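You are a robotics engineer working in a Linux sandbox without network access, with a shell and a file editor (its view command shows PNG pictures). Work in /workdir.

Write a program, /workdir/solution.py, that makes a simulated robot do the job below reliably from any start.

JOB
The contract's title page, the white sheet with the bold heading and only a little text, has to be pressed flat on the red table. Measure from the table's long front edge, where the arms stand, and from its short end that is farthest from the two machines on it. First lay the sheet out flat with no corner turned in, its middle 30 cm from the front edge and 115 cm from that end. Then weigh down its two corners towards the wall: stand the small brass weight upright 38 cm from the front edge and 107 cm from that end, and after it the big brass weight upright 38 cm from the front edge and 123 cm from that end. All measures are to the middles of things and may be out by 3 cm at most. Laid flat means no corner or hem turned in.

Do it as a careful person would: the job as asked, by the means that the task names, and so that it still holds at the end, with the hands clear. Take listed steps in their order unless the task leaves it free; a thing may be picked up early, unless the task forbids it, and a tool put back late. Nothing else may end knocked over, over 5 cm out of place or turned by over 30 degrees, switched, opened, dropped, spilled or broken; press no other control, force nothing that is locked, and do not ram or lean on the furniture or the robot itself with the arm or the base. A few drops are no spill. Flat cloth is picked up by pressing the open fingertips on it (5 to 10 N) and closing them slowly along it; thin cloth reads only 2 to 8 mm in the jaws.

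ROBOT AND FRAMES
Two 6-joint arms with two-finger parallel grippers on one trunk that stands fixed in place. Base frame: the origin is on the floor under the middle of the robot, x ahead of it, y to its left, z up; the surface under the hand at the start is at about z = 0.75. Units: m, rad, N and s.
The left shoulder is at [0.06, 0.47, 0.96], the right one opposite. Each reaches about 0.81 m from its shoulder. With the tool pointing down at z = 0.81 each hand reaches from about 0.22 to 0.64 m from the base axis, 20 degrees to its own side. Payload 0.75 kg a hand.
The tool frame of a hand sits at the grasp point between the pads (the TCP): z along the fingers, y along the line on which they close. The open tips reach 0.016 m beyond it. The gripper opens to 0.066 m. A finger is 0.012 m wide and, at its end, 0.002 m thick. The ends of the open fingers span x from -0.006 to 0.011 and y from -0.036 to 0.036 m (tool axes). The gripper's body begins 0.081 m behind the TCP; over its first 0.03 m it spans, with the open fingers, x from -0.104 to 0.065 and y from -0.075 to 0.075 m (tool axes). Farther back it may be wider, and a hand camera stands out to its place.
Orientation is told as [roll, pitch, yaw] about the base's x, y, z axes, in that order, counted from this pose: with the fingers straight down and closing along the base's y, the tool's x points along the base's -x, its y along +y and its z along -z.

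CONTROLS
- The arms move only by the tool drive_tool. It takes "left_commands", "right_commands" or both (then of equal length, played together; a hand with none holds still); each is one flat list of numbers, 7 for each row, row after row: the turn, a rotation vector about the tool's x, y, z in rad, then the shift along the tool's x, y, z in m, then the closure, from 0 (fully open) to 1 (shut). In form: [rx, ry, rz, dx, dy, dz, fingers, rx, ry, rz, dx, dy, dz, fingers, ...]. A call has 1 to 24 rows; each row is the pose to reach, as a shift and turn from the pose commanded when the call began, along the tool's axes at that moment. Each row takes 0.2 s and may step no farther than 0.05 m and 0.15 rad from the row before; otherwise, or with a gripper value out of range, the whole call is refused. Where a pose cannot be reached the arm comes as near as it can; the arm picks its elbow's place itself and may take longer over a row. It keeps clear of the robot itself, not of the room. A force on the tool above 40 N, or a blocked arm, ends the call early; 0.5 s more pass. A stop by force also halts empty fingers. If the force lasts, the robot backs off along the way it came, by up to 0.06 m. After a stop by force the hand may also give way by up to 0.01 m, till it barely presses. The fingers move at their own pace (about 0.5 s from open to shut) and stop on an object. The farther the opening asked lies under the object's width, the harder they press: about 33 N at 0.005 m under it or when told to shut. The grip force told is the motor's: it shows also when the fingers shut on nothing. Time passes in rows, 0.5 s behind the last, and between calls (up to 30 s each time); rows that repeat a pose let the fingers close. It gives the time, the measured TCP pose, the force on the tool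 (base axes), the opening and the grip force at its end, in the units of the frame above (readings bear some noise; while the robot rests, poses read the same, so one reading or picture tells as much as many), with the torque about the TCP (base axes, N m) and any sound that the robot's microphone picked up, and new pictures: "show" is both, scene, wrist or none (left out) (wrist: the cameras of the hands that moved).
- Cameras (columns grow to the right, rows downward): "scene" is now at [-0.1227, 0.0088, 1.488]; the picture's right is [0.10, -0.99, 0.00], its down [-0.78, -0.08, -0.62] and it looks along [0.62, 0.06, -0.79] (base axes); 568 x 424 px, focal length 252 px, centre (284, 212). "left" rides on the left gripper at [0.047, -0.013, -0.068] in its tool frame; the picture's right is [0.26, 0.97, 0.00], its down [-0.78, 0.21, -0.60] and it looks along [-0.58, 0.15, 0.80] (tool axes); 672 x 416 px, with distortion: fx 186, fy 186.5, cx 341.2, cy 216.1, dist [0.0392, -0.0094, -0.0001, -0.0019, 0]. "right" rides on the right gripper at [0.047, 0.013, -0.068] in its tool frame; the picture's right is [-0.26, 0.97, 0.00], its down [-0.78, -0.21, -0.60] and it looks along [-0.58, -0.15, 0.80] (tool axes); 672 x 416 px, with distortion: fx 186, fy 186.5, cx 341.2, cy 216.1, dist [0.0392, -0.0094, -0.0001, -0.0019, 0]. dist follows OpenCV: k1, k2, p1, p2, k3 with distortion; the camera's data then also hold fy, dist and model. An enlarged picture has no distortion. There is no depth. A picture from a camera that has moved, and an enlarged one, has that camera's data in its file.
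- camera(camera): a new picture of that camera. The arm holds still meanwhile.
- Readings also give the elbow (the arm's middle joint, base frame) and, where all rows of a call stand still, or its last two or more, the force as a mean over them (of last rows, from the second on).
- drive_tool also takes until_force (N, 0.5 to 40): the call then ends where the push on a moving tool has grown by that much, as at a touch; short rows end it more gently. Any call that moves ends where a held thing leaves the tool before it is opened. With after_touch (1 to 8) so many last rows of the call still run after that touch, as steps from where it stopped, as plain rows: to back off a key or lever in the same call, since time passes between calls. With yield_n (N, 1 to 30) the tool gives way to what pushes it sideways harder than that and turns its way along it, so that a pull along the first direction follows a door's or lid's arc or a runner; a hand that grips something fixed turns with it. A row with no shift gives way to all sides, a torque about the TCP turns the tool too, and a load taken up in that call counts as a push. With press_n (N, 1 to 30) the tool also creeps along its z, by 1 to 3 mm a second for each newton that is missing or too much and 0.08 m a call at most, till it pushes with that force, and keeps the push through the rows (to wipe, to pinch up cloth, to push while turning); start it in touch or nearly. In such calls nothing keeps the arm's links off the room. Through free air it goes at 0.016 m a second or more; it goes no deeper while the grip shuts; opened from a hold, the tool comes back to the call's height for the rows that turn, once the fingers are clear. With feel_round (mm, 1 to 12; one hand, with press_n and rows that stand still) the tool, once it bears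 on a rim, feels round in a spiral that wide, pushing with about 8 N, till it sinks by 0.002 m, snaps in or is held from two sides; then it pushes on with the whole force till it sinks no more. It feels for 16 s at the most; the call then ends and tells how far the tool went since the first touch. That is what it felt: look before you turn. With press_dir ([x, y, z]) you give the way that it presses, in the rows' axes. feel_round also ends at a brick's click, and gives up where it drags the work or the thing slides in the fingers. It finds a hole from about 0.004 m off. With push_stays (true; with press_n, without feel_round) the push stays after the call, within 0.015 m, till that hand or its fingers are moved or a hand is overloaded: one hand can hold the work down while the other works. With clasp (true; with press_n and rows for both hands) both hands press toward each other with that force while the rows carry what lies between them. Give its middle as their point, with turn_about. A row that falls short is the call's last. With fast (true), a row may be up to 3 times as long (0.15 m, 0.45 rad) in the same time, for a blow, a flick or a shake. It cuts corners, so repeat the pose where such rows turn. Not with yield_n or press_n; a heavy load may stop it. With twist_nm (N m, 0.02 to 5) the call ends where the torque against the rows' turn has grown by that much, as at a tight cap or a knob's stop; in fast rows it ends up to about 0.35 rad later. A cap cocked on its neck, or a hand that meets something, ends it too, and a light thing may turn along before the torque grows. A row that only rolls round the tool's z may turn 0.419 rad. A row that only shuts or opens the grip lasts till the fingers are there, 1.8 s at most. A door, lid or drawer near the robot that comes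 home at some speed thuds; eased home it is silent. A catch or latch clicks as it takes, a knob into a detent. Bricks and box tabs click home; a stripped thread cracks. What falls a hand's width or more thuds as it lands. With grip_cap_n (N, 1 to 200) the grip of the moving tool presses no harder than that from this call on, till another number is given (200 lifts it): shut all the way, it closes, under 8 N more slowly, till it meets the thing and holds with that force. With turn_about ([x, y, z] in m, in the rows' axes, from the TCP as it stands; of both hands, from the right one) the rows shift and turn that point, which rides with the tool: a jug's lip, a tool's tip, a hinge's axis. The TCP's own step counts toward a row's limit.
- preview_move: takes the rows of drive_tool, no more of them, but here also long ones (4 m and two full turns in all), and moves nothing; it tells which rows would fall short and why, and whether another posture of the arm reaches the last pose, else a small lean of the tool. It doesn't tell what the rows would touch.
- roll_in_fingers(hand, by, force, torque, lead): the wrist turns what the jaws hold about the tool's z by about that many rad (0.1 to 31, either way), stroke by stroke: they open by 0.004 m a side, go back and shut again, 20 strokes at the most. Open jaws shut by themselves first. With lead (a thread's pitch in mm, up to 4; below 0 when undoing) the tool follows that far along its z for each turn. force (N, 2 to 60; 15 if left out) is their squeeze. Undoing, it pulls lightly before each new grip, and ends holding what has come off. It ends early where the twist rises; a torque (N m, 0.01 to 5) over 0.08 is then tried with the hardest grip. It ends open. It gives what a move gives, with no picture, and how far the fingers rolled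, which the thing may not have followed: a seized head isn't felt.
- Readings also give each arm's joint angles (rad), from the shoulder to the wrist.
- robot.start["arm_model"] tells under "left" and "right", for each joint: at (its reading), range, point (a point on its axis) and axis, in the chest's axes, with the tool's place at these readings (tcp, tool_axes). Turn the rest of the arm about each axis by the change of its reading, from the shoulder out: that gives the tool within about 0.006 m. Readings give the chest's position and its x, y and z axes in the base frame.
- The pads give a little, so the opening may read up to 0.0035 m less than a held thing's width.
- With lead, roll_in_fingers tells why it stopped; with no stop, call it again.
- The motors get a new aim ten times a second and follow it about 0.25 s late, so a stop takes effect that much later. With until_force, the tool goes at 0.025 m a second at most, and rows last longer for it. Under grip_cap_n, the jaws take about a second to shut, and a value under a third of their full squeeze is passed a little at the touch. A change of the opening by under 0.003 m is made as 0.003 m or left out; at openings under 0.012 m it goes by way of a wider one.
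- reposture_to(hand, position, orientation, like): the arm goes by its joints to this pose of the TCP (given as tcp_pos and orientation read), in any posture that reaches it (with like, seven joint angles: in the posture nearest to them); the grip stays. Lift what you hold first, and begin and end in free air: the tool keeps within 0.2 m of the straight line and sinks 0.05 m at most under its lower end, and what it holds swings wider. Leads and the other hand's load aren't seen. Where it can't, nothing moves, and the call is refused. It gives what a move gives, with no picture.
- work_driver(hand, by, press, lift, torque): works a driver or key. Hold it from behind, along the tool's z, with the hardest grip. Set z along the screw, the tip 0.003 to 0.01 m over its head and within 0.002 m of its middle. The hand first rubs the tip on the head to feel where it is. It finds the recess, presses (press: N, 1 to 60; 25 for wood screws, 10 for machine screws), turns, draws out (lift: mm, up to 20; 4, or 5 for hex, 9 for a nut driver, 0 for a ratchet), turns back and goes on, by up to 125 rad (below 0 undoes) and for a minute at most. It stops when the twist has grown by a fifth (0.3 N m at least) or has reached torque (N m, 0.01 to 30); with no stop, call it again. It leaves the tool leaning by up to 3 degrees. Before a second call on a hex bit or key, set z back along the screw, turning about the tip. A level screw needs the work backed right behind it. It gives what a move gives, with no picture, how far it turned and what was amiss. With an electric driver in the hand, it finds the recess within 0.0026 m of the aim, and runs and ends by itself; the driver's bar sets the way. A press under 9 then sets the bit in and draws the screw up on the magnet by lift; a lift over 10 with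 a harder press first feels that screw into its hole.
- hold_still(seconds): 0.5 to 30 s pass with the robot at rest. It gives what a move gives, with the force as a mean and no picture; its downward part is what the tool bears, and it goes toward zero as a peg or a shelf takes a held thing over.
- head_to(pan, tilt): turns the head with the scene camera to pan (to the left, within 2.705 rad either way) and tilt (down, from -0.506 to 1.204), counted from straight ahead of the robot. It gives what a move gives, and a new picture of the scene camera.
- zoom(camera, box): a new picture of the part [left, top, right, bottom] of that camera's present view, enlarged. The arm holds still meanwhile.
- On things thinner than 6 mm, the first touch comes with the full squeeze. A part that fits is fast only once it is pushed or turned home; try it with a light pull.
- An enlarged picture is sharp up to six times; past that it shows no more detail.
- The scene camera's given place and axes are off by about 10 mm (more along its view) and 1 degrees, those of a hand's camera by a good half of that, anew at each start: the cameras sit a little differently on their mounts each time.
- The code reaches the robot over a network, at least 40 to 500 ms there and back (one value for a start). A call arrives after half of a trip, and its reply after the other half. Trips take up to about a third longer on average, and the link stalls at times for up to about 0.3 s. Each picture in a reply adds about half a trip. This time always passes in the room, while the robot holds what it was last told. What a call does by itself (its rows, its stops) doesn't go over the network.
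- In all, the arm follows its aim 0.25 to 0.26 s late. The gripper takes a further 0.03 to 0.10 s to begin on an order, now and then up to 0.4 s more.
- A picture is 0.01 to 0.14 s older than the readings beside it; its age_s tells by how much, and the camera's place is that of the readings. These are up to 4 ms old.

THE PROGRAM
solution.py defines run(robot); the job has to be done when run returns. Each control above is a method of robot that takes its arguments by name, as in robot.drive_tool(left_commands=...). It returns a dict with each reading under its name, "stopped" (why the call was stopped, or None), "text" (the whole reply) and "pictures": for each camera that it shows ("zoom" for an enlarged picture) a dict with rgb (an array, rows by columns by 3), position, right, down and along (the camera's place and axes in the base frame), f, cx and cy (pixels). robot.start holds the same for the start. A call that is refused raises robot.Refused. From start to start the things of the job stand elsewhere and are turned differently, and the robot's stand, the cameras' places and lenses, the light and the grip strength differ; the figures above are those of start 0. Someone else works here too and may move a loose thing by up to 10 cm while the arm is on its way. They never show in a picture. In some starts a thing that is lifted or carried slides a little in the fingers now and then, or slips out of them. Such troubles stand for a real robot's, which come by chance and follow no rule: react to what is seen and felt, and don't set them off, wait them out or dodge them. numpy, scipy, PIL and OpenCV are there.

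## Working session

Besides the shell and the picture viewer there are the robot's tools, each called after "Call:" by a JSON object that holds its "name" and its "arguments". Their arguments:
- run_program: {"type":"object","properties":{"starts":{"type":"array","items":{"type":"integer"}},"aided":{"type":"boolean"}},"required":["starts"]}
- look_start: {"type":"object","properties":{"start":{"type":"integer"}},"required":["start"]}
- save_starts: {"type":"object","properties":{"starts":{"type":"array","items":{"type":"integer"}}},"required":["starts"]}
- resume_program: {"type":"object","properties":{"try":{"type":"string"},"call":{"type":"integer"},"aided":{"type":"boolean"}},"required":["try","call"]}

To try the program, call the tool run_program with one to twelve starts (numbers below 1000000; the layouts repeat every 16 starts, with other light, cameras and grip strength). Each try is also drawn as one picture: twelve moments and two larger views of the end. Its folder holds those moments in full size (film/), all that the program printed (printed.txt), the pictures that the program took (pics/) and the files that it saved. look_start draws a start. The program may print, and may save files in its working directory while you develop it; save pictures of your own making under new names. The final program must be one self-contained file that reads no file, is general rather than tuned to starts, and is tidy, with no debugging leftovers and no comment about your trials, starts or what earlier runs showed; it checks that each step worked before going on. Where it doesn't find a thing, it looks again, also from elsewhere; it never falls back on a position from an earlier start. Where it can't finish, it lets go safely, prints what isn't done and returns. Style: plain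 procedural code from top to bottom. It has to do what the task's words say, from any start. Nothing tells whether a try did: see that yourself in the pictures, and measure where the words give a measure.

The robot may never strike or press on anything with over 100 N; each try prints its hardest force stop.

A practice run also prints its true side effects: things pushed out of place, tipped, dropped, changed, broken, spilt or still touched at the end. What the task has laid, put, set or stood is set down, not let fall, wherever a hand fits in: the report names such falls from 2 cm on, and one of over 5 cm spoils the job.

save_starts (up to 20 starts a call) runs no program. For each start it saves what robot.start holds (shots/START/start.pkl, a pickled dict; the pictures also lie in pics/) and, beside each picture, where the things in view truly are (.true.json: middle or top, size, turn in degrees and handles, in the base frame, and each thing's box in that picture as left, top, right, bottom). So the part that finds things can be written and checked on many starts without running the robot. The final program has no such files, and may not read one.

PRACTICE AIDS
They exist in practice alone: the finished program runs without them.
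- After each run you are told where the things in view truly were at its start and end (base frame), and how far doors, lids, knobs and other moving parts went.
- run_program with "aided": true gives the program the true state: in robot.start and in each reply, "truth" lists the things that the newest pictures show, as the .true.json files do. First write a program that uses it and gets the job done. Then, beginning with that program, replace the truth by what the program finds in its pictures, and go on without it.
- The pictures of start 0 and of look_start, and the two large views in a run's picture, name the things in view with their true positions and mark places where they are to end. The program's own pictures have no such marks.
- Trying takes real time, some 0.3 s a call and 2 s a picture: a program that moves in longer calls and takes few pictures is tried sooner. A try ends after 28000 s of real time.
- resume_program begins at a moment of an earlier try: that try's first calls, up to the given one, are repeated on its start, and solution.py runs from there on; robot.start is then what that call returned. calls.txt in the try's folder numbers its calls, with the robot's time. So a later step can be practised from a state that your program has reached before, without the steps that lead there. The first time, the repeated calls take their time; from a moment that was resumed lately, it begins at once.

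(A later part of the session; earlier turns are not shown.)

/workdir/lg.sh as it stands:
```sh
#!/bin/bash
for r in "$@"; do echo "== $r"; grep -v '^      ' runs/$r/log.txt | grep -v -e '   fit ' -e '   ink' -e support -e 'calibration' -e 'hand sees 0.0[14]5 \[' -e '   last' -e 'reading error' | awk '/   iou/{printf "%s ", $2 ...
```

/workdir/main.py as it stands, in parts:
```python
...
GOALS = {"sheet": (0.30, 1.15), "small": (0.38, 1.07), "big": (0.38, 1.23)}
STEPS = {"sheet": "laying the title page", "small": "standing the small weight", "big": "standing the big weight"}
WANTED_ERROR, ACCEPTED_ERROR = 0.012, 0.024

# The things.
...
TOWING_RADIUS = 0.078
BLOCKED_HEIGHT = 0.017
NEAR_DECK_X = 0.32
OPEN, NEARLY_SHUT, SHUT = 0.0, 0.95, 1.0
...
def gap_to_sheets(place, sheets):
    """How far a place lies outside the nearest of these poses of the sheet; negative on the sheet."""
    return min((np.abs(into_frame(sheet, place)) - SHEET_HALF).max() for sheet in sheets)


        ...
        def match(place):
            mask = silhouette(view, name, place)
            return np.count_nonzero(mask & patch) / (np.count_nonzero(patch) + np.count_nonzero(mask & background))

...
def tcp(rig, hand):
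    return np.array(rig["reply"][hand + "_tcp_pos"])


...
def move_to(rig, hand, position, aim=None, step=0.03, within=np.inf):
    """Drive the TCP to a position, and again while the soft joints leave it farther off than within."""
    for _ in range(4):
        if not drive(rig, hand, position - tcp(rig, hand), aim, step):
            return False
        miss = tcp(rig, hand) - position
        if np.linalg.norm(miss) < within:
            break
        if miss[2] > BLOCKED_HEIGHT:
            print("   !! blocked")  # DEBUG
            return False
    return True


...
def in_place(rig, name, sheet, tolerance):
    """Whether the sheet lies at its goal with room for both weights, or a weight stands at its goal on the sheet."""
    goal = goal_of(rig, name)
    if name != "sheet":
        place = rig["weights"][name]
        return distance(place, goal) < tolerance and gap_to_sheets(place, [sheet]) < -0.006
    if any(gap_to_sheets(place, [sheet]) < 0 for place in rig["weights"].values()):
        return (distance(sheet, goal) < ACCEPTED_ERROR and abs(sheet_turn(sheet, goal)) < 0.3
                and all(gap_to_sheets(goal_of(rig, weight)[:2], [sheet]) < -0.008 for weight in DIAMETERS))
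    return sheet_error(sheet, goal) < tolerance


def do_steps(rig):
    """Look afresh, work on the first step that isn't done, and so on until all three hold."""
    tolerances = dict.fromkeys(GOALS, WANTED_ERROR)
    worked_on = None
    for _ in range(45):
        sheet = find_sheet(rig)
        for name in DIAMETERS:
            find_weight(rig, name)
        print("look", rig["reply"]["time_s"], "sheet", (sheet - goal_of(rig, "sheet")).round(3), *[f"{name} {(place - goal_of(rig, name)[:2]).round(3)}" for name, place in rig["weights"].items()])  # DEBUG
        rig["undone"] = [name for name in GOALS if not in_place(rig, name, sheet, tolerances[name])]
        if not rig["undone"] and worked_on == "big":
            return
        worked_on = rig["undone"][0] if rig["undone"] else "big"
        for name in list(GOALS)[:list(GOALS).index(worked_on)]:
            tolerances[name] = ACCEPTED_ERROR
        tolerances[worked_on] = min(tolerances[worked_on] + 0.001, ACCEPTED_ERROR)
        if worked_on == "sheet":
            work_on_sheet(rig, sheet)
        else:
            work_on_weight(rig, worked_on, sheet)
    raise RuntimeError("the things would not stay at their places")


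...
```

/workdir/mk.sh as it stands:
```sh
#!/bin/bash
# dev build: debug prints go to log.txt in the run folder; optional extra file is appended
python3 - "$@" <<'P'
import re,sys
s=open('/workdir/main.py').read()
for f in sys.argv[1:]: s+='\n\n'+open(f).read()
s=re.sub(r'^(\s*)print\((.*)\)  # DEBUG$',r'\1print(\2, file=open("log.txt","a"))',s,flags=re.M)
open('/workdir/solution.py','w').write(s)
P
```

Call:
{"name": "run_program", "arguments": {"starts": [0,2,4]}}

```text
start 0: the program ran to its end; ended at 535 s after 391 calls; force stops 0; side effects: none; picture: runs/018_start0/film.png
truly, at the start (base frame, m): title contract sheet middle [0.36, 0.34, 0.75], its own corners [[0.54, 0.317, 0.75], [0.442, 0.502, 0.75], [0.18, 0.363, 0.75], [0.278, 0.178, 0.75]], 100% lying open; hundred gram weight middle [0.271, 0.056, 0.767], turned -36.0 degrees; half kilo weight middle [0.274, -0.375, 0.779], turned 162.0 degrees; plain toilet roll middle [0.55, -0.04, 0.799], turned -150.0 degrees; plain toilet roll middle [0.54, -0.16, 0.799], turned 0.0 degrees; plain toilet roll middle [0.67, -0.045, 0.799], turned -80.0 degrees; plain toilet roll middle [0.66, -0.17, 0.799], turned 70.0 degrees; tissue strip middle [0.72, 0.465, 0.75], its own corners [[0.572, 0.411, 0.75], [0.872, 0.421, 0.75], [0.868, 0.519, 0.75], [0.568, 0.509, 0.75]], 100% lying open
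truly, at the end (base frame, m): title contract sheet middle [0.492, 0.159, 0.75], its own corners [[0.641, 0.054, 0.75], [0.641, 0.264, 0.75], [0.344, 0.264, 0.75], [0.344, 0.054, 0.75]], 100% lying open; hundred gram weight middle [0.579, 0.243, 0.767], turned -35.0 degrees; half kilo weight middle [0.581, 0.087, 0.779], turned -131.0 degrees; roll wrapper crank middle [0.596, -0.575, 0.923], turned to 0.0 degrees (shut 0.0, open 360.0); middle contract sheet middle [0.456, 0.687, 0.751], its own corners [[0.42, 0.509, 0.751], [0.612, 0.594, 0.751], [0.492, 0.865, 0.75], [0.3, 0.78, 0.75]], 100% lying open; last contract sheet middle [0.462, 0.69, 0.75], its own corners [[0.455, 0.508, 0.75], [0.631, 0.623, 0.75], [0.469, 0.872, 0.75], [0.293, 0.757, 0.75]], 100% lying open; tissue strip middle [0.72, 0.465, 0.75], its own corners [[0.572, 0.411, 0.75], [0.872, 0.421, 0.75], [0.868, 0.519, 0.75], [0.568, 0.509, 0.75]], 100% lying open; roll wrapper turntable middle [0.64, -0.39, 0.807], turned to 0.0 degrees (shut 0.0, open 360.0); wrapped toilet roll middle [0.8, 0.34, 0.799], turned -40.0 degrees; banded twin pack middle [0.58, -0.725, 0.799], turned 0.0 degrees; rucksack middle [0.685, 0.956, 0.967], turned 4.0 degrees
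truly, parts that move: roll wrapper turntable turns from 0 (shut) to 360 (open) degrees: 0 at the start, 0 to 0 on the way, 0 at the end; roll wrapper crank turns from 0 (shut) to 360 (open) degrees: 0 at the start, 0 to 0 on the way, 0 at the end
Done: the title page lies at its place under both weights.

start 2: the program ran to its end; ended at 318 s after 287 calls; force stops 0; side effects: none; picture: runs/018_start2/film.png
truly, at the start (base frame, m): title contract sheet middle [0.41, 0.34, 0.75], its own corners [[0.59, 0.317, 0.75], [0.492, 0.502, 0.75], [0.23, 0.363, 0.75], [0.328, 0.178, 0.75]], 100% lying open; hundred gram weight middle [0.299, 0.111, 0.767], turned 88.0 degrees; half kilo weight middle [0.274, -0.178, 0.779], turned 77.0 degrees; plain toilet roll middle [0.6, -0.04, 0.799], turned -150.0 degrees; plain toilet roll middle [0.59, -0.16, 0.799], turned 0.0 degrees; plain toilet roll middle [0.72, -0.045, 0.799], turned -80.0 degrees; plain toilet roll middle [0.71, -0.17, 0.799], turned 70.0 degrees
truly, at the end (base frame, m): title contract sheet middle [0.542, 0.165, 0.75], its own corners [[0.689, 0.057, 0.75], [0.693, 0.267, 0.75], [0.396, 0.273, 0.75], [0.392, 0.063, 0.75]], 100% lying open; hundred gram weight middle [0.62, 0.246, 0.767], turned 71.0 degrees; half kilo weight middle [0.624, 0.088, 0.779], turned 137.0 degrees; middle contract sheet middle [0.506, 0.687, 0.751], its own corners [[0.47, 0.509, 0.751], [0.662, 0.594, 0.751], [0.542, 0.865, 0.75], [0.35, 0.78, 0.75]], 100% lying open; last contract sheet middle [0.512, 0.69, 0.75], its own corners [[0.505, 0.508, 0.75], [0.681, 0.623, 0.75], [0.519, 0.872, 0.75], [0.343, 0.757, 0.75]], 100% lying open; roll wrapper crank middle [0.646, -0.575, 0.923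], turned to 0.0 degrees (shut 0.0, open 360.0); tissue strip middle [0.77, 0.465, 0.75], its own corners [[0.622, 0.411, 0.75], [0.922, 0.421, 0.75], [0.918, 0.519, 0.75], [0.618, 0.509, 0.75]], 100% lying open; wrapped toilet roll middle [0.85, 0.34, 0.799], turned -40.0 degrees; roll wrapper turntable middle [0.69, -0.39, 0.807], turned to 0.0 degrees (shut 0.0, open 360.0); banded twin pack middle [0.63, -0.725, 0.799], turned 0.0 degrees
truly, parts that move: roll wrapper turntable turns from 0 (shut) to 360 (open) degrees: 0 at the start, 0 to 0 on the way, 0 at the end; roll wrapper crank turns from 0 (shut) to 360 (open) degrees: 0 at the start, 0 to 0 on the way, 0 at the end
Done: the title page lies at its place under both weights.

start 4: the program ran to its end; ended at 338 s after 303 calls; force stops 0; side effects: none; picture: runs/018_start4/film.png
truly, at the start (base frame, m): title contract sheet middle [0.36, 0.29, 0.75], its own corners [[0.54, 0.267, 0.75], [0.442, 0.452, 0.75], [0.18, 0.313, 0.75], [0.278, 0.128, 0.75]], 100% lying open; hundred gram weight middle [0.277, 0.067, 0.767], turned -1.0 degrees; half kilo weight middle [0.304, -0.3, 0.779], turned 7.0 degrees; plain toilet roll middle [0.55, -0.09, 0.799], turned -150.0 degrees; plain toilet roll middle [0.54, -0.21, 0.799], turned 0.0 degrees; plain toilet roll middle [0.67, -0.095, 0.799], turned -80.0 degrees; middle contract sheet middle [0.456, 0.637, 0.751], its own corners [[0.42, 0.459, 0.751], [0.612, 0.544, 0.751], [0.492, 0.815, 0.75], [0.3, 0.73, 0.75]], 100% lying open; last contract sheet middle [0.462, 0.64, 0.75], its own corners [[0.455, 0.458, 0.75], [0.631, 0.573, 0.75], [0.469, 0.822, 0.75], [0.293, 0.707, 0.75]], 100% lying open; tissue strip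 middle [0.72, 0.415, 0.75], its own corners [[0.572, 0.361, 0.75], [0.872, 0.371, 0.75], [0.868, 0.469, 0.75], [0.568, 0.459, 0.75]], 100% lying open; plain toilet roll middle [0.66, -0.22, 0.799], turned 70.0 degrees
truly, at the end (base frame, m): title contract sheet middle [0.491, 0.111, 0.75], its own corners [[0.638, 0.004, 0.75], [0.642, 0.214, 0.75], [0.345, 0.219, 0.75], [0.341, 0.009, 0.75]], 100% lying open; hundred gram weight middle [0.575, 0.193, 0.767], turned -12.0 degrees; half kilo weight middle [0.569, 0.036, 0.779], turned 56.0 degrees; last contract sheet middle [0.462, 0.64, 0.75], its own corners [[0.455, 0.458, 0.75], [0.631, 0.573, 0.75], [0.469, 0.822, 0.75], [0.293, 0.707, 0.75]], 100% lying open; middle contract sheet middle [0.456, 0.637, 0.751], its own corners [[0.42, 0.459, 0.751], [0.612, 0.544, 0.751], [0.492, 0.815, 0.75], [0.3, 0.73, 0.75]], 100% lying open; roll wrapper crank middle [0.596, -0.625, 0.923], turned to 0.0 degrees (shut 0.0, open 360.0); tissue strip middle [0.72, 0.415, 0.75], its own corners [[0.572, 0.361, 0.75], [0.872, 0.371, 0.75], [0.868, 0.469, 0.75], [0.568, 0.459, 0.75]], 100% lying open; roll wrapper turntable middle [0.64, -0.44, 0.807], turned to 0.0 degrees (shut 0.0, open 360.0); rucksack middle [0.685, 0.906, 0.967], turned 4.0 degrees; wrapped toilet roll middle [0.8, 0.29, 0.799], turned -40.0 degrees; plain toilet roll middle [0.54, -0.21, 0.799], turned 0.0 degrees; banded twin pack middle [0.58, -0.775, 0.799], turned 0.0 degrees
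truly, parts that move: roll wrapper turntable turns from 0 (shut) to 360 (open) degrees: 0 at the start, 0 to 0 on the way, 0 at the end; roll wrapper crank turns from 0 (shut) to 360 (open) degrees: 0 at the start, 0 to 0 on the way, 0 at the end
Done: the title page lies at its place under both weights.
```

```bash
cd /workdir && ./lg.sh 018_start0 018_start2 018_start4
```

```text
== 018_start0
table [1.895e-01 1.319e+00 2.000e-04]
look 56.6 sheet [-0.13   0.171  0.488] small [-0.3   -0.193] big [-0.295 -0.463]
   gaps [0.048 0.418]
   stroke spot [ 0.059 -0.051] target [0.48  0.209 0.   ] heading 0.21 lean 0.13
   under hand [0.36  0.34  0.488] [ 0.002 -0.001 -0.001]
   under hand [0.381 0.325 0.418] [0.001 0.003 0.011]
   under hand [0.4   0.309 0.349] [ 0.003 -0.002  0.02 ]
   under hand [0.419 0.291 0.279] [ 0.001 -0.004  0.038]
   under hand [0.436 0.272 0.209] [ 0.001 -0.006  0.065]
   under hand [0.452 0.252 0.14 ] [-0.001 -0.008  0.105]
look 97.1 sheet [-0.04   0.074  0.231] small [-0.299 -0.192] big [-0.295 -0.463]
   gaps [0.049 0.418]
   stroke spot [ 0.076 -0.019] target [0.48  0.209 0.   ] heading 0.02 lean 0.1
   under hand [0.45  0.243 0.231] [ 0.003 -0.001 -0.003]
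   under hand [0.461 0.232 0.154] [ 0.004 -0.001  0.049]
   under hand [0.471 0.221 0.077] [ 0.003 -0.009  0.117]
look 126.5 sheet [-0.018  0.041  0.176] small [-0.299 -0.192] big [-0.295 -0.463]
   gaps [0.059 0.415]
   stroke spot [ 0.059 -0.051] target [0.49  0.169 0.   ] heading -0.15 lean 0.28
   under hand [0.472 0.21  0.176] [ 0.005 -0.003  0.   ]
   under hand [0.482 0.19  0.088] [ 0.007 -0.001  0.02 ]
   under hand [0.49  0.169 0.   ] [ 0.005 -0.005  0.013]
look 161.4 sheet [ 0.001 -0.006 -0.012] small [-0.3   -0.192] big [-0.295 -0.463]
move small left [0.2702 0.0567] [[0.4497, 0.249], [0.5697, 0.2491]] lean 0.03448275862068966
   hand sees 0.0 [0.002  0.0007]
0.96 0.96 0.85 0.8 0.79 0.79 0.77 0.77 0.77 0.81 0.82 0.86 0.86 0.85 
look 238.3 sheet [ 0.002 -0.01   0.001] small [0.013 0.004] big [-0.295 -0.463]
move small left [0.5824 0.2532] [[0.5697, 0.2491]] lean 0.10206896551724137
   hand sees 0.0 [0.0012 0.0016]
0.38 
look 288.8 sheet [ 0.002 -0.01   0.001] small [ 0.033 -0.005] big [-0.295 -0.463]
move small left [0.6027 0.2443] [[0.5697, 0.2491]] lean 0.20413793103448274
   hand sees 0.0 [0.002  0.0011]
0.99 0.98 0.97 
look 342.2 sheet [ 0.002 -0.01  -0.001] small [ 0.009 -0.006] big [-0.295 -0.463]
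move big right [ 0.2747 -0.3738] [[0.3597, -0.021]] lean 0.0
   hand sees 0.0 [-0.0001 -0.001 ]
0.43 
look 385.2 sheet [ 0.002 -0.01  -0.001] small [ 0.009 -0.005] big [-0.273 -0.452]
move big right [ 0.2966 -0.3626] [[0.3597, -0.021]] lean 0.0
   hand sees 0.0 [-0.0005  0.    ]
0.99 0.99 0.99 0.99 0.99 0.99 0.97 0.97 0.97 0.98 0.97 0.97 0.97 
look 457.8 sheet [ 0.002 -0.01  -0.001] small [ 0.009 -0.005] big [-0.208 -0.103]
move big left [ 0.362  -0.0141] [[0.4497, 0.089], [0.5697, 0.0891]] lean 0.48482758620689653
   hand sees 0.0 [ 0.0014 -0.0001]
0.99 0.98 0.97 0.96 0.96 0.95 0.95 0.95 0.95 0.96 0.96 
look 531.5 sheet [ 0.002 -0.01  -0.001] small [ 0.009 -0.006] big [ 0.01  -0.001]
Done: the title page lies at its place under both weights.
== 018_start2
  4.097e-01  3.387e-01  4.884e-01] 0.0003
table [ 2.392e-01  1.317e+00 -1.000e-04]
look 46.3 sheet [-0.129  0.172  0.488] small [-0.32  -0.137] big [-0.345 -0.266]
   gaps [0.045 0.221]
   stroke spot [ 0.059 -0.051] target [ 0.529  0.207 -0.   ] heading 0.25 lean 0.36
   under hand [0.41  0.339 0.488] [ 0.002 -0.001 -0.001]
   under hand [0.431 0.324 0.419] [0.001 0.001 0.006]
   under hand [0.45  0.307 0.349] [ 0.001 -0.002  0.005]
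   under hand [0.469 0.29  0.279] [ 0.001 -0.001  0.01 ]
   under hand [0.486 0.271 0.209] [-0.001 -0.002  0.013]
   under hand [0.502 0.25  0.139] [-0.001 -0.002  0.017]
   under hand [0.516 0.229 0.07 ] [-0.001 -0.003  0.019]
   under hand [ 0.529  0.207 -0.   ] [-0.002 -0.002  0.026]
look 85.2 sheet [-0.014  0.035 -0.003] small [-0.319 -0.137] big [-0.345 -0.266]
   gaps [0.065 0.221]
   stroke spot [ 0.029 -0.073] target [ 0.539  0.167 -0.   ] heading -0.3 lean 0.46
   under hand [ 0.525  0.202 -0.003] [ 0.002 -0.002  0.01 ]
   under hand [ 0.539  0.167 -0.   ] [0.006 0.003 0.016]
look 111.5 sheet [ 0.002 -0.003 -0.019] small [-0.319 -0.137] big [-0.345 -0.266]
move small left [0.2997 0.1099] [[0.499, 0.247], [0.619, 0.247]] lean 0.2
   hand sees 0.0 [0.0004 0.0017]
0.95 0.94 0.93 0.91 0.82 0.82 0.82 0.81 0.82 0.82 0.82 0.82 0.83 0.84 0.84 
look 176.4 sheet [ 0.003 -0.003 -0.02 ] small [ 0.    -0.002] big [-0.345 -0.266]
move big right [ 0.2744 -0.1788] [[0.409, -0.003]] lean 0.17931034482758623
   hand sees 0.0 [ 0.002  -0.0009]
0.96 0.96 0.97 0.94 0.94 0.94 0.94 0.93 0.91 
look 228.8 sheet [ 0.003 -0.003 -0.02 ] small [ 0.    -0.002] big [-0.207 -0.086]
move big left [0.4119 0.0007] [[0.499, 0.087], [0.619, 0.087]] lean 0.74
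   !! blocked
look 252.3 sheet [ 0.003 -0.003 -0.02 ] small [ 0.    -0.002] big [-0.207 -0.086]
move big left [0.4119 0.0007] [[0.499, 0.087], [0.619, 0.087]] lean 0.74
   hand sees 0.0 [-0.0008  0.002 ]
0.99 0.99 0.98 0.97 0.92 0.91 0.92 0.92 0.91 0.91 0.91 
look 316.7 sheet [ 0.003 -0.003 -0.019] small [ 0.    -0.002] big [0.003 0.   ]
Done: the title page lies at its place under both weights.
== 018_start4
 2.888e-01 4.887e-01] 0.00031
table [1.882e-01 1.267e+00 3.000e-04]
look 46.0 sheet [-0.13   0.172  0.488] small [-0.291 -0.131] big [-0.265 -0.338]
   gaps [0.021 0.293]
   stroke spot [ 0.059 -0.051] target [0.479 0.157 0.   ] heading 0.14 lean 0.28
   under hand [0.359 0.289 0.488] [ 0.002 -0.001 -0.002]
   under hand [0.38  0.274 0.419] [-0.002  0.     0.052]
   under hand [0.4   0.257 0.349] [ 0.001 -0.005  0.082]
   under hand [0.418 0.24  0.279] [ 0.001 -0.008  0.111]
look 75.2 sheet [-0.07   0.114  0.382] small [-0.293 -0.131] big [-0.264 -0.338]
   gaps [0.034 0.293]
   stroke spot [ 0.067 -0.04 ] target [0.479 0.157 0.   ] heading 0.05 lean 0.28
   under hand [0.419 0.231 0.383] [ 0.002 -0.001 -0.001]
   under hand [0.433 0.218 0.306] [ 0.001 -0.     0.055]
   under hand [0.446 0.204 0.23 ] [ 0.001 -0.006  0.085]
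   under hand [0.458 0.189 0.153] [ 0.001 -0.01   0.123]
look 102.8 sheet [-0.031  0.06   0.26 ] small [-0.292 -0.131] big [-0.264 -0.338]
   gaps [0.041 0.293]
   stroke spot [0.073 0.027] target [0.479 0.157 0.   ] heading 0.03 lean 0.1
   under hand [0.458 0.177 0.261] [ 0.002 -0.001 -0.004]
   under hand [0.469 0.168 0.13 ] [ 0.005 -0.     0.053]
   under hand [0.479 0.157 0.   ] [ 0.005 -0.004  0.071]
look 128.2 sheet [-0.006  0.032  0.045] small [-0.292 -0.131] big [-0.264 -0.338]
   gaps [0.049 0.293]
   stroke spot [ 0.027 -0.073] target [0.489 0.117 0.   ] heading -0.41 lean 0.41
   under hand [0.482 0.149 0.045] [ 0.003 -0.003  0.002]
   under hand [0.486 0.133 0.023] [ 0.006 -0.001  0.019]
   under hand [0.489 0.117 0.   ] [ 0.005 -0.003  0.014]
look 157.3 sheet [ 0.001 -0.007 -0.018] small [-0.292 -0.131] big [-0.264 -0.338]
move small left [0.2767 0.0662] [[0.4486, 0.1971], [0.5686, 0.1971]] lean 0.14482758620689656
   hand sees 0.0 [-0.0024 -0.    ]
0.95 0.93 0.91 0.81 0.82 0.82 0.8 0.8 0.8 0.82 0.89 0.87 0.89 
look 216.9 sheet [ 0.001 -0.007 -0.018] small [ 0.006 -0.007] big [-0.264 -0.338]
move big right [ 0.3042 -0.3009] [[0.3587, -0.0529]] lean 0.0
   hand sees 0.045 None
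look 226.4 sheet [ 0.001 -0.007 -0.018] small [ 0.006 -0.005] big [-0.304 -0.291]
move big right [ 0.2643 -0.2541] [[0.3587, -0.0529]] lean 0.0
   hand sees 0.0 [-0.001  -0.0002]
0.99 0.99 0.99 0.99 0.99 0.98 0.98 0.97 0.96 
look 277.9 sheet [ 0.001 -0.007 -0.018] small [ 0.006 -0.005] big [-0.208 -0.083]
move big left [ 0.3607 -0.0462] [[0.4486, 0.0371], [0.5686, 0.0371]] lean 0.6889655172413792
   hand sees 0.0 [-0.0008 -0.0007]
0.99 0.99 0.98 0.92 0.92 0.91 0.92 0.92 0.91 0.91 0.91 
look 336.8 sheet [ 0.001 -0.007 -0.018] small [ 0.006 -0.005] big [-0.002 -0.002]
Done: the title page lies at its place under both weights.
```

View /workdir/runs/018_start0/film.png

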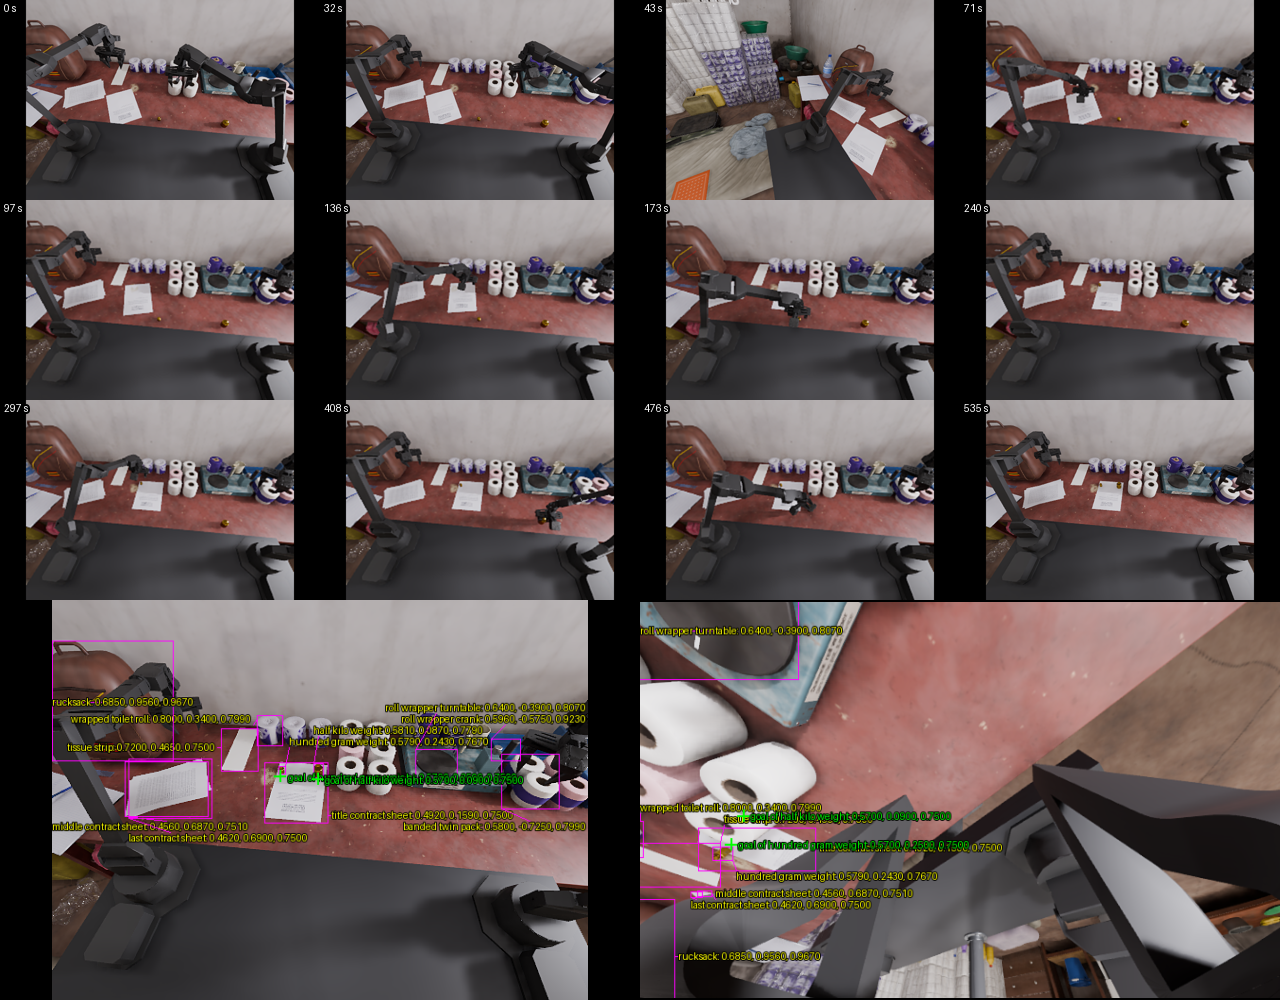

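```bash
cd /workdir && grep -n -B6 -A6 'blocked' runs/018_start2/log.txt | cut -c1-170; echo; grep -n -B8 -A12 'iou 0.38' runs/018_start0/log.txt | grep -v '   fit' | cut -c1-170; echo;  grep -n -B6 -A10 'iou 0.43' runs/018_start0/log.txt | grep -v '   fit' | cut -c1-170
```

```text
197-      left 242.3 [ 0.    -0.002  0.005] [0.407, 0.0124, 0.8128] [-0.019, 0.729, 2.499] [-1.9, 3.9, -1.1] 0.066 
198-      left 243.2 [ 0.002 -0.002  0.007] [0.4075, 0.0122, 0.8137] [-0.026, 0.719, 2.494] [-3.6, 4.1, -4.6] 0.066 
199-      left 244.0 [ 0.002 -0.002  0.006] [0.409, 0.0103, 0.8171] [-0.03, 0.714, 2.491] [-1.2, 2.9, -5.7] 0.066 
200-   fit big [0.4096 0.009 ] 0.92
201-   hand sees 0.015 [ 0.0003 -0.001 ]
202-      left 246.6 [ 0.    -0.001 -0.028] [0.4126, 0.0072, 0.8083] [-0.021, 0.74, 2.501] [-5.9, 8.1, 6.2] 0.066 
203:   !! blocked
204-      left 249.1 [-0.09   0.065  0.122] [0.325, 0.0714, 0.9191] [-0.028, 0.729, 2.498] [6.6, -11.5, -6.4] 0.066 
205-      left 252.3 [0.215 0.469 0.041] [0.5347, 0.5361, 0.9707] [0.016, 0.0, -2.606] [-16.4, -2.4, -4.8] 0.066 
206-   ink 0.2 0.11
207-   fit small [0.6194 0.2446] 0.81
208-   fit big [0.4119 0.0007] 0.93
209-look 252.3 sheet [ 0.003 -0.003 -0.02 ] small [ 0.    -0.002] big [-0.207 -0.086]

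169-   hand sees 0.0 [0.0012 0.0016]
170-      left 263.6 [ 0.001  0.002 -0.015] [0.5762, 0.259, 0.769] [0.002, 0.101, 3.051] [-10.1, 3.6, 5.3] 0.066 
172-   last [0.58076192 0.26137308] [0.5766 0.2591 0.7687]
173-      left 267.3 [0. 0. 0.] [0.5772, 0.2593, 0.768] [0.005, 0.108, 3.051] [-1.0, -0.4, 3.9] 0.0225 
174-      left 269.6 [ 0.008 -0.003  0.026] [0.5775, 0.2597, 0.7679] [0.002, 0.108, 3.049] [10.3, -4.2, -8.4] 0.0225 
175-      left 271.5 [ 0.008 -0.003  0.026] [0.5849, 0.2572, 0.7921] [0.014, 0.149, 3.049] [12.8, -4.8, -7.9] 0.0105 
176:   iou 0.38 2393 [0.5849 0.2572 0.7921] 0.0105
177-      left 276.7 [0. 0. 0.] [0.5969, 0.253, 0.7885] [0.033, 0.217, 3.051] [-4.4, 2.9, 8.5] 0.0105 5
178-      left 277.7 [0.    0.    0.003] [0.5968, 0.253, 0.7884] [0.033, 0.217, 3.051] [-5.7, 3.8, 6.9] 0.0105 
179-      left 279.8 [0. 0. 0.] [0.5928, 0.2542, 0.7823] [0.028, 0.194, 3.053] [-14.3, 6.7, 3.6] 0.0658 
180-      left 282.4 [ 0.012 -0.005  0.051] [0.5989, 0.2511, 0.8076] [0.045, 0.237, 3.056] [18.6, -8.6, -6.1] 0.0658 
181-      left 284.3 [ 0.005 -0.002  0.025] [0.6039, 0.2493, 0.8302] [0.056, 0.274, 3.058] [8.4, -2.3, -7.4] 0.0658 
182-      left 286.3 [-0.032  0.01   0.1  ] [0.5795, 0.2579, 0.9349] [0.06, 0.288, 3.061] [18.7, -6.6, -2.4] 0.0658 
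183-      left 288.8 [-0.039  0.282  0.025] [0.5363, 0.5368, 0.9764] [0.011, -0.006, -2.604] [-14.4, -2.7, -4.8] 0.0658 
184-   ink 0.19 0.123
187-look 288.8 sheet [ 0.002 -0.01   0.001] small [ 0.033 -0.005] big [-0.295 -0.463]
188-move small left [0.6027 0.2443] [[0.5697, 0.2491]] lean 0.20413793103448274

242-      right 361.5 [-0.    -0.001 -0.016] [0.2723, -0.3742, 0.7758] [-0.021, 0.015, 3.142] [2.6, 2.6, 8.2] 0.0655 
244-   last [ 0.2712561  -0.37552721] [ 0.2714 -0.3743  0.7749]
245-      right 365.2 [0. 0. 0.] [0.2712, -0.3746, 0.7746] [-0.019, 0.015, 3.14] [3.7, 0.4, 12.4] 0.0398 
246-      right 367.7 [0.018 0.008 0.027] [0.2822, -0.3703, 0.7927] [-0.05, 0.084, 3.137] [11.8, 4.2, -15.7] 0.0398 
247-      right 369.5 [0.005 0.002 0.008] [0.2874, -0.3675, 0.8021] [-0.07, 0.117, 3.138] [5.0, 3.2, -11.0] 0.0398 
248:   iou 0.43 11633 [ 0.2874 -0.3675  0.8021] 0.0398
249-      right 374.7 [0. 0. 0.] [0.2922, -0.3659, 0.8021] [-0.084, 0.143, 3.136] [-1.4, -0.6, 17.7] 0.0398 5
250-      right 375.7 [0.    0.    0.003] [0.2921, -0.3659, 0.802] [-0.084, 0.143, 3.136] [-0.3, 1.1, 3.0] 0.0398 
251-      right 378.4 [0. 0. 0.] [0.2917, -0.3663, 0.8021] [-0.077, 0.141, 3.138] [-3.1, -3.4, -1.0] 0.0658 
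252-      right 381.2 [0.024 0.011 0.053] [0.311, -0.3577, 0.8486] [-0.152, 0.296, 3.121] [5.4, 5.6, -10.7] 0.0658 
253-      right 383.1 [-0.026 -0.012  0.081] [0.2824, -0.3707, 0.9266] [-0.152, 0.293, 3.12] [0.3, 2.0, -11.5] 0.0658 
254-      right 385.2 [ 0.078 -0.129  0.093] [0.3612, -0.4999, 1.0245] [-0.022, -0.003, 2.649] [-13.2, 2.8, -6.7] 0.0658 
255-   ink 0.19 0.125
258-look 385.2 sheet [ 0.002 -0.01  -0.001] small [ 0.009 -0.005] big [-0.273 -0.452]
```

```bash
cd /workdir && cat > fstat.py <<'P'
import re,sys,glob,numpy as np
rows=[]
for f in sys.argv[1:]:
    for l in open(f):
        m=re.match(r'\s+(left|right) ([\d.]+) \[(.*?)\] \[(.*?)\] \[(.*?)\] \[(.*?)\] ([\d.]+) ?(\d*)',l)
        if m:
            sh=np.array(m[3].split(),float); p=eval('['+m[4]+']'); F=eval('['+m[6]+']')
            rows.append((f,m[1],float(m[2]),sh,p,F,float(m[7]),m[8]))
free=[r for r in rows if not r[7] and r[3][2]<-0.003]
print(len(free), np.percentile([r[5][2] for r in free],[50,90,99,100]))
for r in sorted(free,key=lambda r:-r[5][2])[:5]: print(r)
print('norm', np.percentile([np.linalg.norm(r[5]) for r in rows],[50,90,99,100]))
for r in sorted(rows,key=lambda r:-np.linalg.norm(r[5]))[:6]: print(r)
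P
python3 fstat.py runs/018_*/log.txt runs/017_*/log.txt
```

```text
365 [4.7   6.66  8.136 8.4  ]
('runs/017_start5/log.txt', 'left', 226.4, array([ 0.001, -0.001, -0.017]), [0.4187, 0.085, 0.7661], [-7.3, 8.6, 8.4], 0.0654, '')
('runs/017_start9/log.txt', 'left', 402.7, array([ 0.002, -0.002, -0.015]), [0.3881, 0.0284, 0.774], [-7.3, 11.1, 8.3], 0.0659, '')
('runs/018_start0/log.txt', 'right', 348.6, array([-0.003,  0.   , -0.087]), [0.2765, -0.37, 0.8509], [2.4, -1.4, 8.2], 0.0655, '')
('runs/018_start0/log.txt', 'right', 361.5, array([-0.   , -0.001, -0.016]), [0.2723, -0.3742, 0.7758], [2.6, 2.6, 8.2], 0.0655, '')
('runs/018_start4/log.txt', 'right', 241.4, array([-0.001, -0.   , -0.016]), [0.2633, -0.2587, 0.7749], [3.1, 4.0, 8.1], 0.0659, '')
norm [13.22478733 21.91247685 26.60107099 30.27507225]
('runs/017_start5/log.txt', 'right', 113.9, array([0.012, 0.053, 0.002]), [0.3771, 0.022, 0.795], [-15.9, -25.6, -2.9], 0.0396, '')
('runs/017_start5/log.txt', 'right', 18.9, array([ 0.065, -0.08 , -0.024]), [0.3555, -0.0888, 1.0144], [16.8, 21.7, 7.4], 0.066, '')
('runs/017_start5/log.txt', 'left', 292.7, array([ 0.005, -0.008,  0.03 ]), [0.3786, 0.0322, 0.7744], [15.2, -20.8, -11.3], 0.0399, '')
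('runs/018_start4/log.txt', 'left', 318.9, array([0.024, 0.   , 0.001]), [0.5592, 0.0314, 0.7983], [-19.4, 20.1, -0.2], 0.0394, '')
('runs/018_start4/log.txt', 'left', 199.8, array([0.03 , 0.001, 0.   ]), [0.5668, 0.1938, 0.7957], [-24.5, 13.3, 0.7], 0.0224, '')
('runs/018_start4/log.txt', 'right', 15.6, array([ 0.036, -0.054, -0.019]), [0.3845, -0.1146, 1.0074], [18.0, 20.0, 5.4], 0.0659, '')
```

```bash
cd /workdir && python3 - <<'P'
s=open('main.py').read()
def rep(a,b):
    global s
    assert s.count(a)==1,(s.count(a),a)
    s=s.replace(a,b)
rep("BLOCKED_HEIGHT = 0.017\n","BLOCKED_FORCE = 16\n")
rep('''        miss = tcp(rig, hand) - position
        if np.linalg.norm(miss) < within:
            break
        if miss[2] > BLOCKED_HEIGHT:
            print("   !! blocked")  # DEBUG
            return False
''','''        miss = tcp(rig, hand) - position
        if miss[2] > 0.005 and rig["reply"][hand + "_force"][2] > BLOCKED_FORCE:
            print("   !! blocked")  # DEBUG
            return False
        if np.linalg.norm(miss) < within:
            break
''')
rep("WANTED_ERROR, ACCEPTED_ERROR = 0.012, 0.024\n",'WANTED_ERRORS = {"sheet": 0.012, "small": 0.016, "big": 0.016}\nACCEPTED_ERROR = 0.024\n')
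rep("tolerances = dict.fromkeys(GOALS, WANTED_ERROR)","tolerances = dict(WANTED_ERRORS)")
rep("gap_to_sheets(place, [sheet]) < -0.006","gap_to_sheets(place, [sheet]) < -0.008")
rep("[sheet]) < -0.008 for weight","[sheet]) < -0.01 for weight")
open('main.py','w').write(s)
P
./mk.sh
```

```text
(no output)
```

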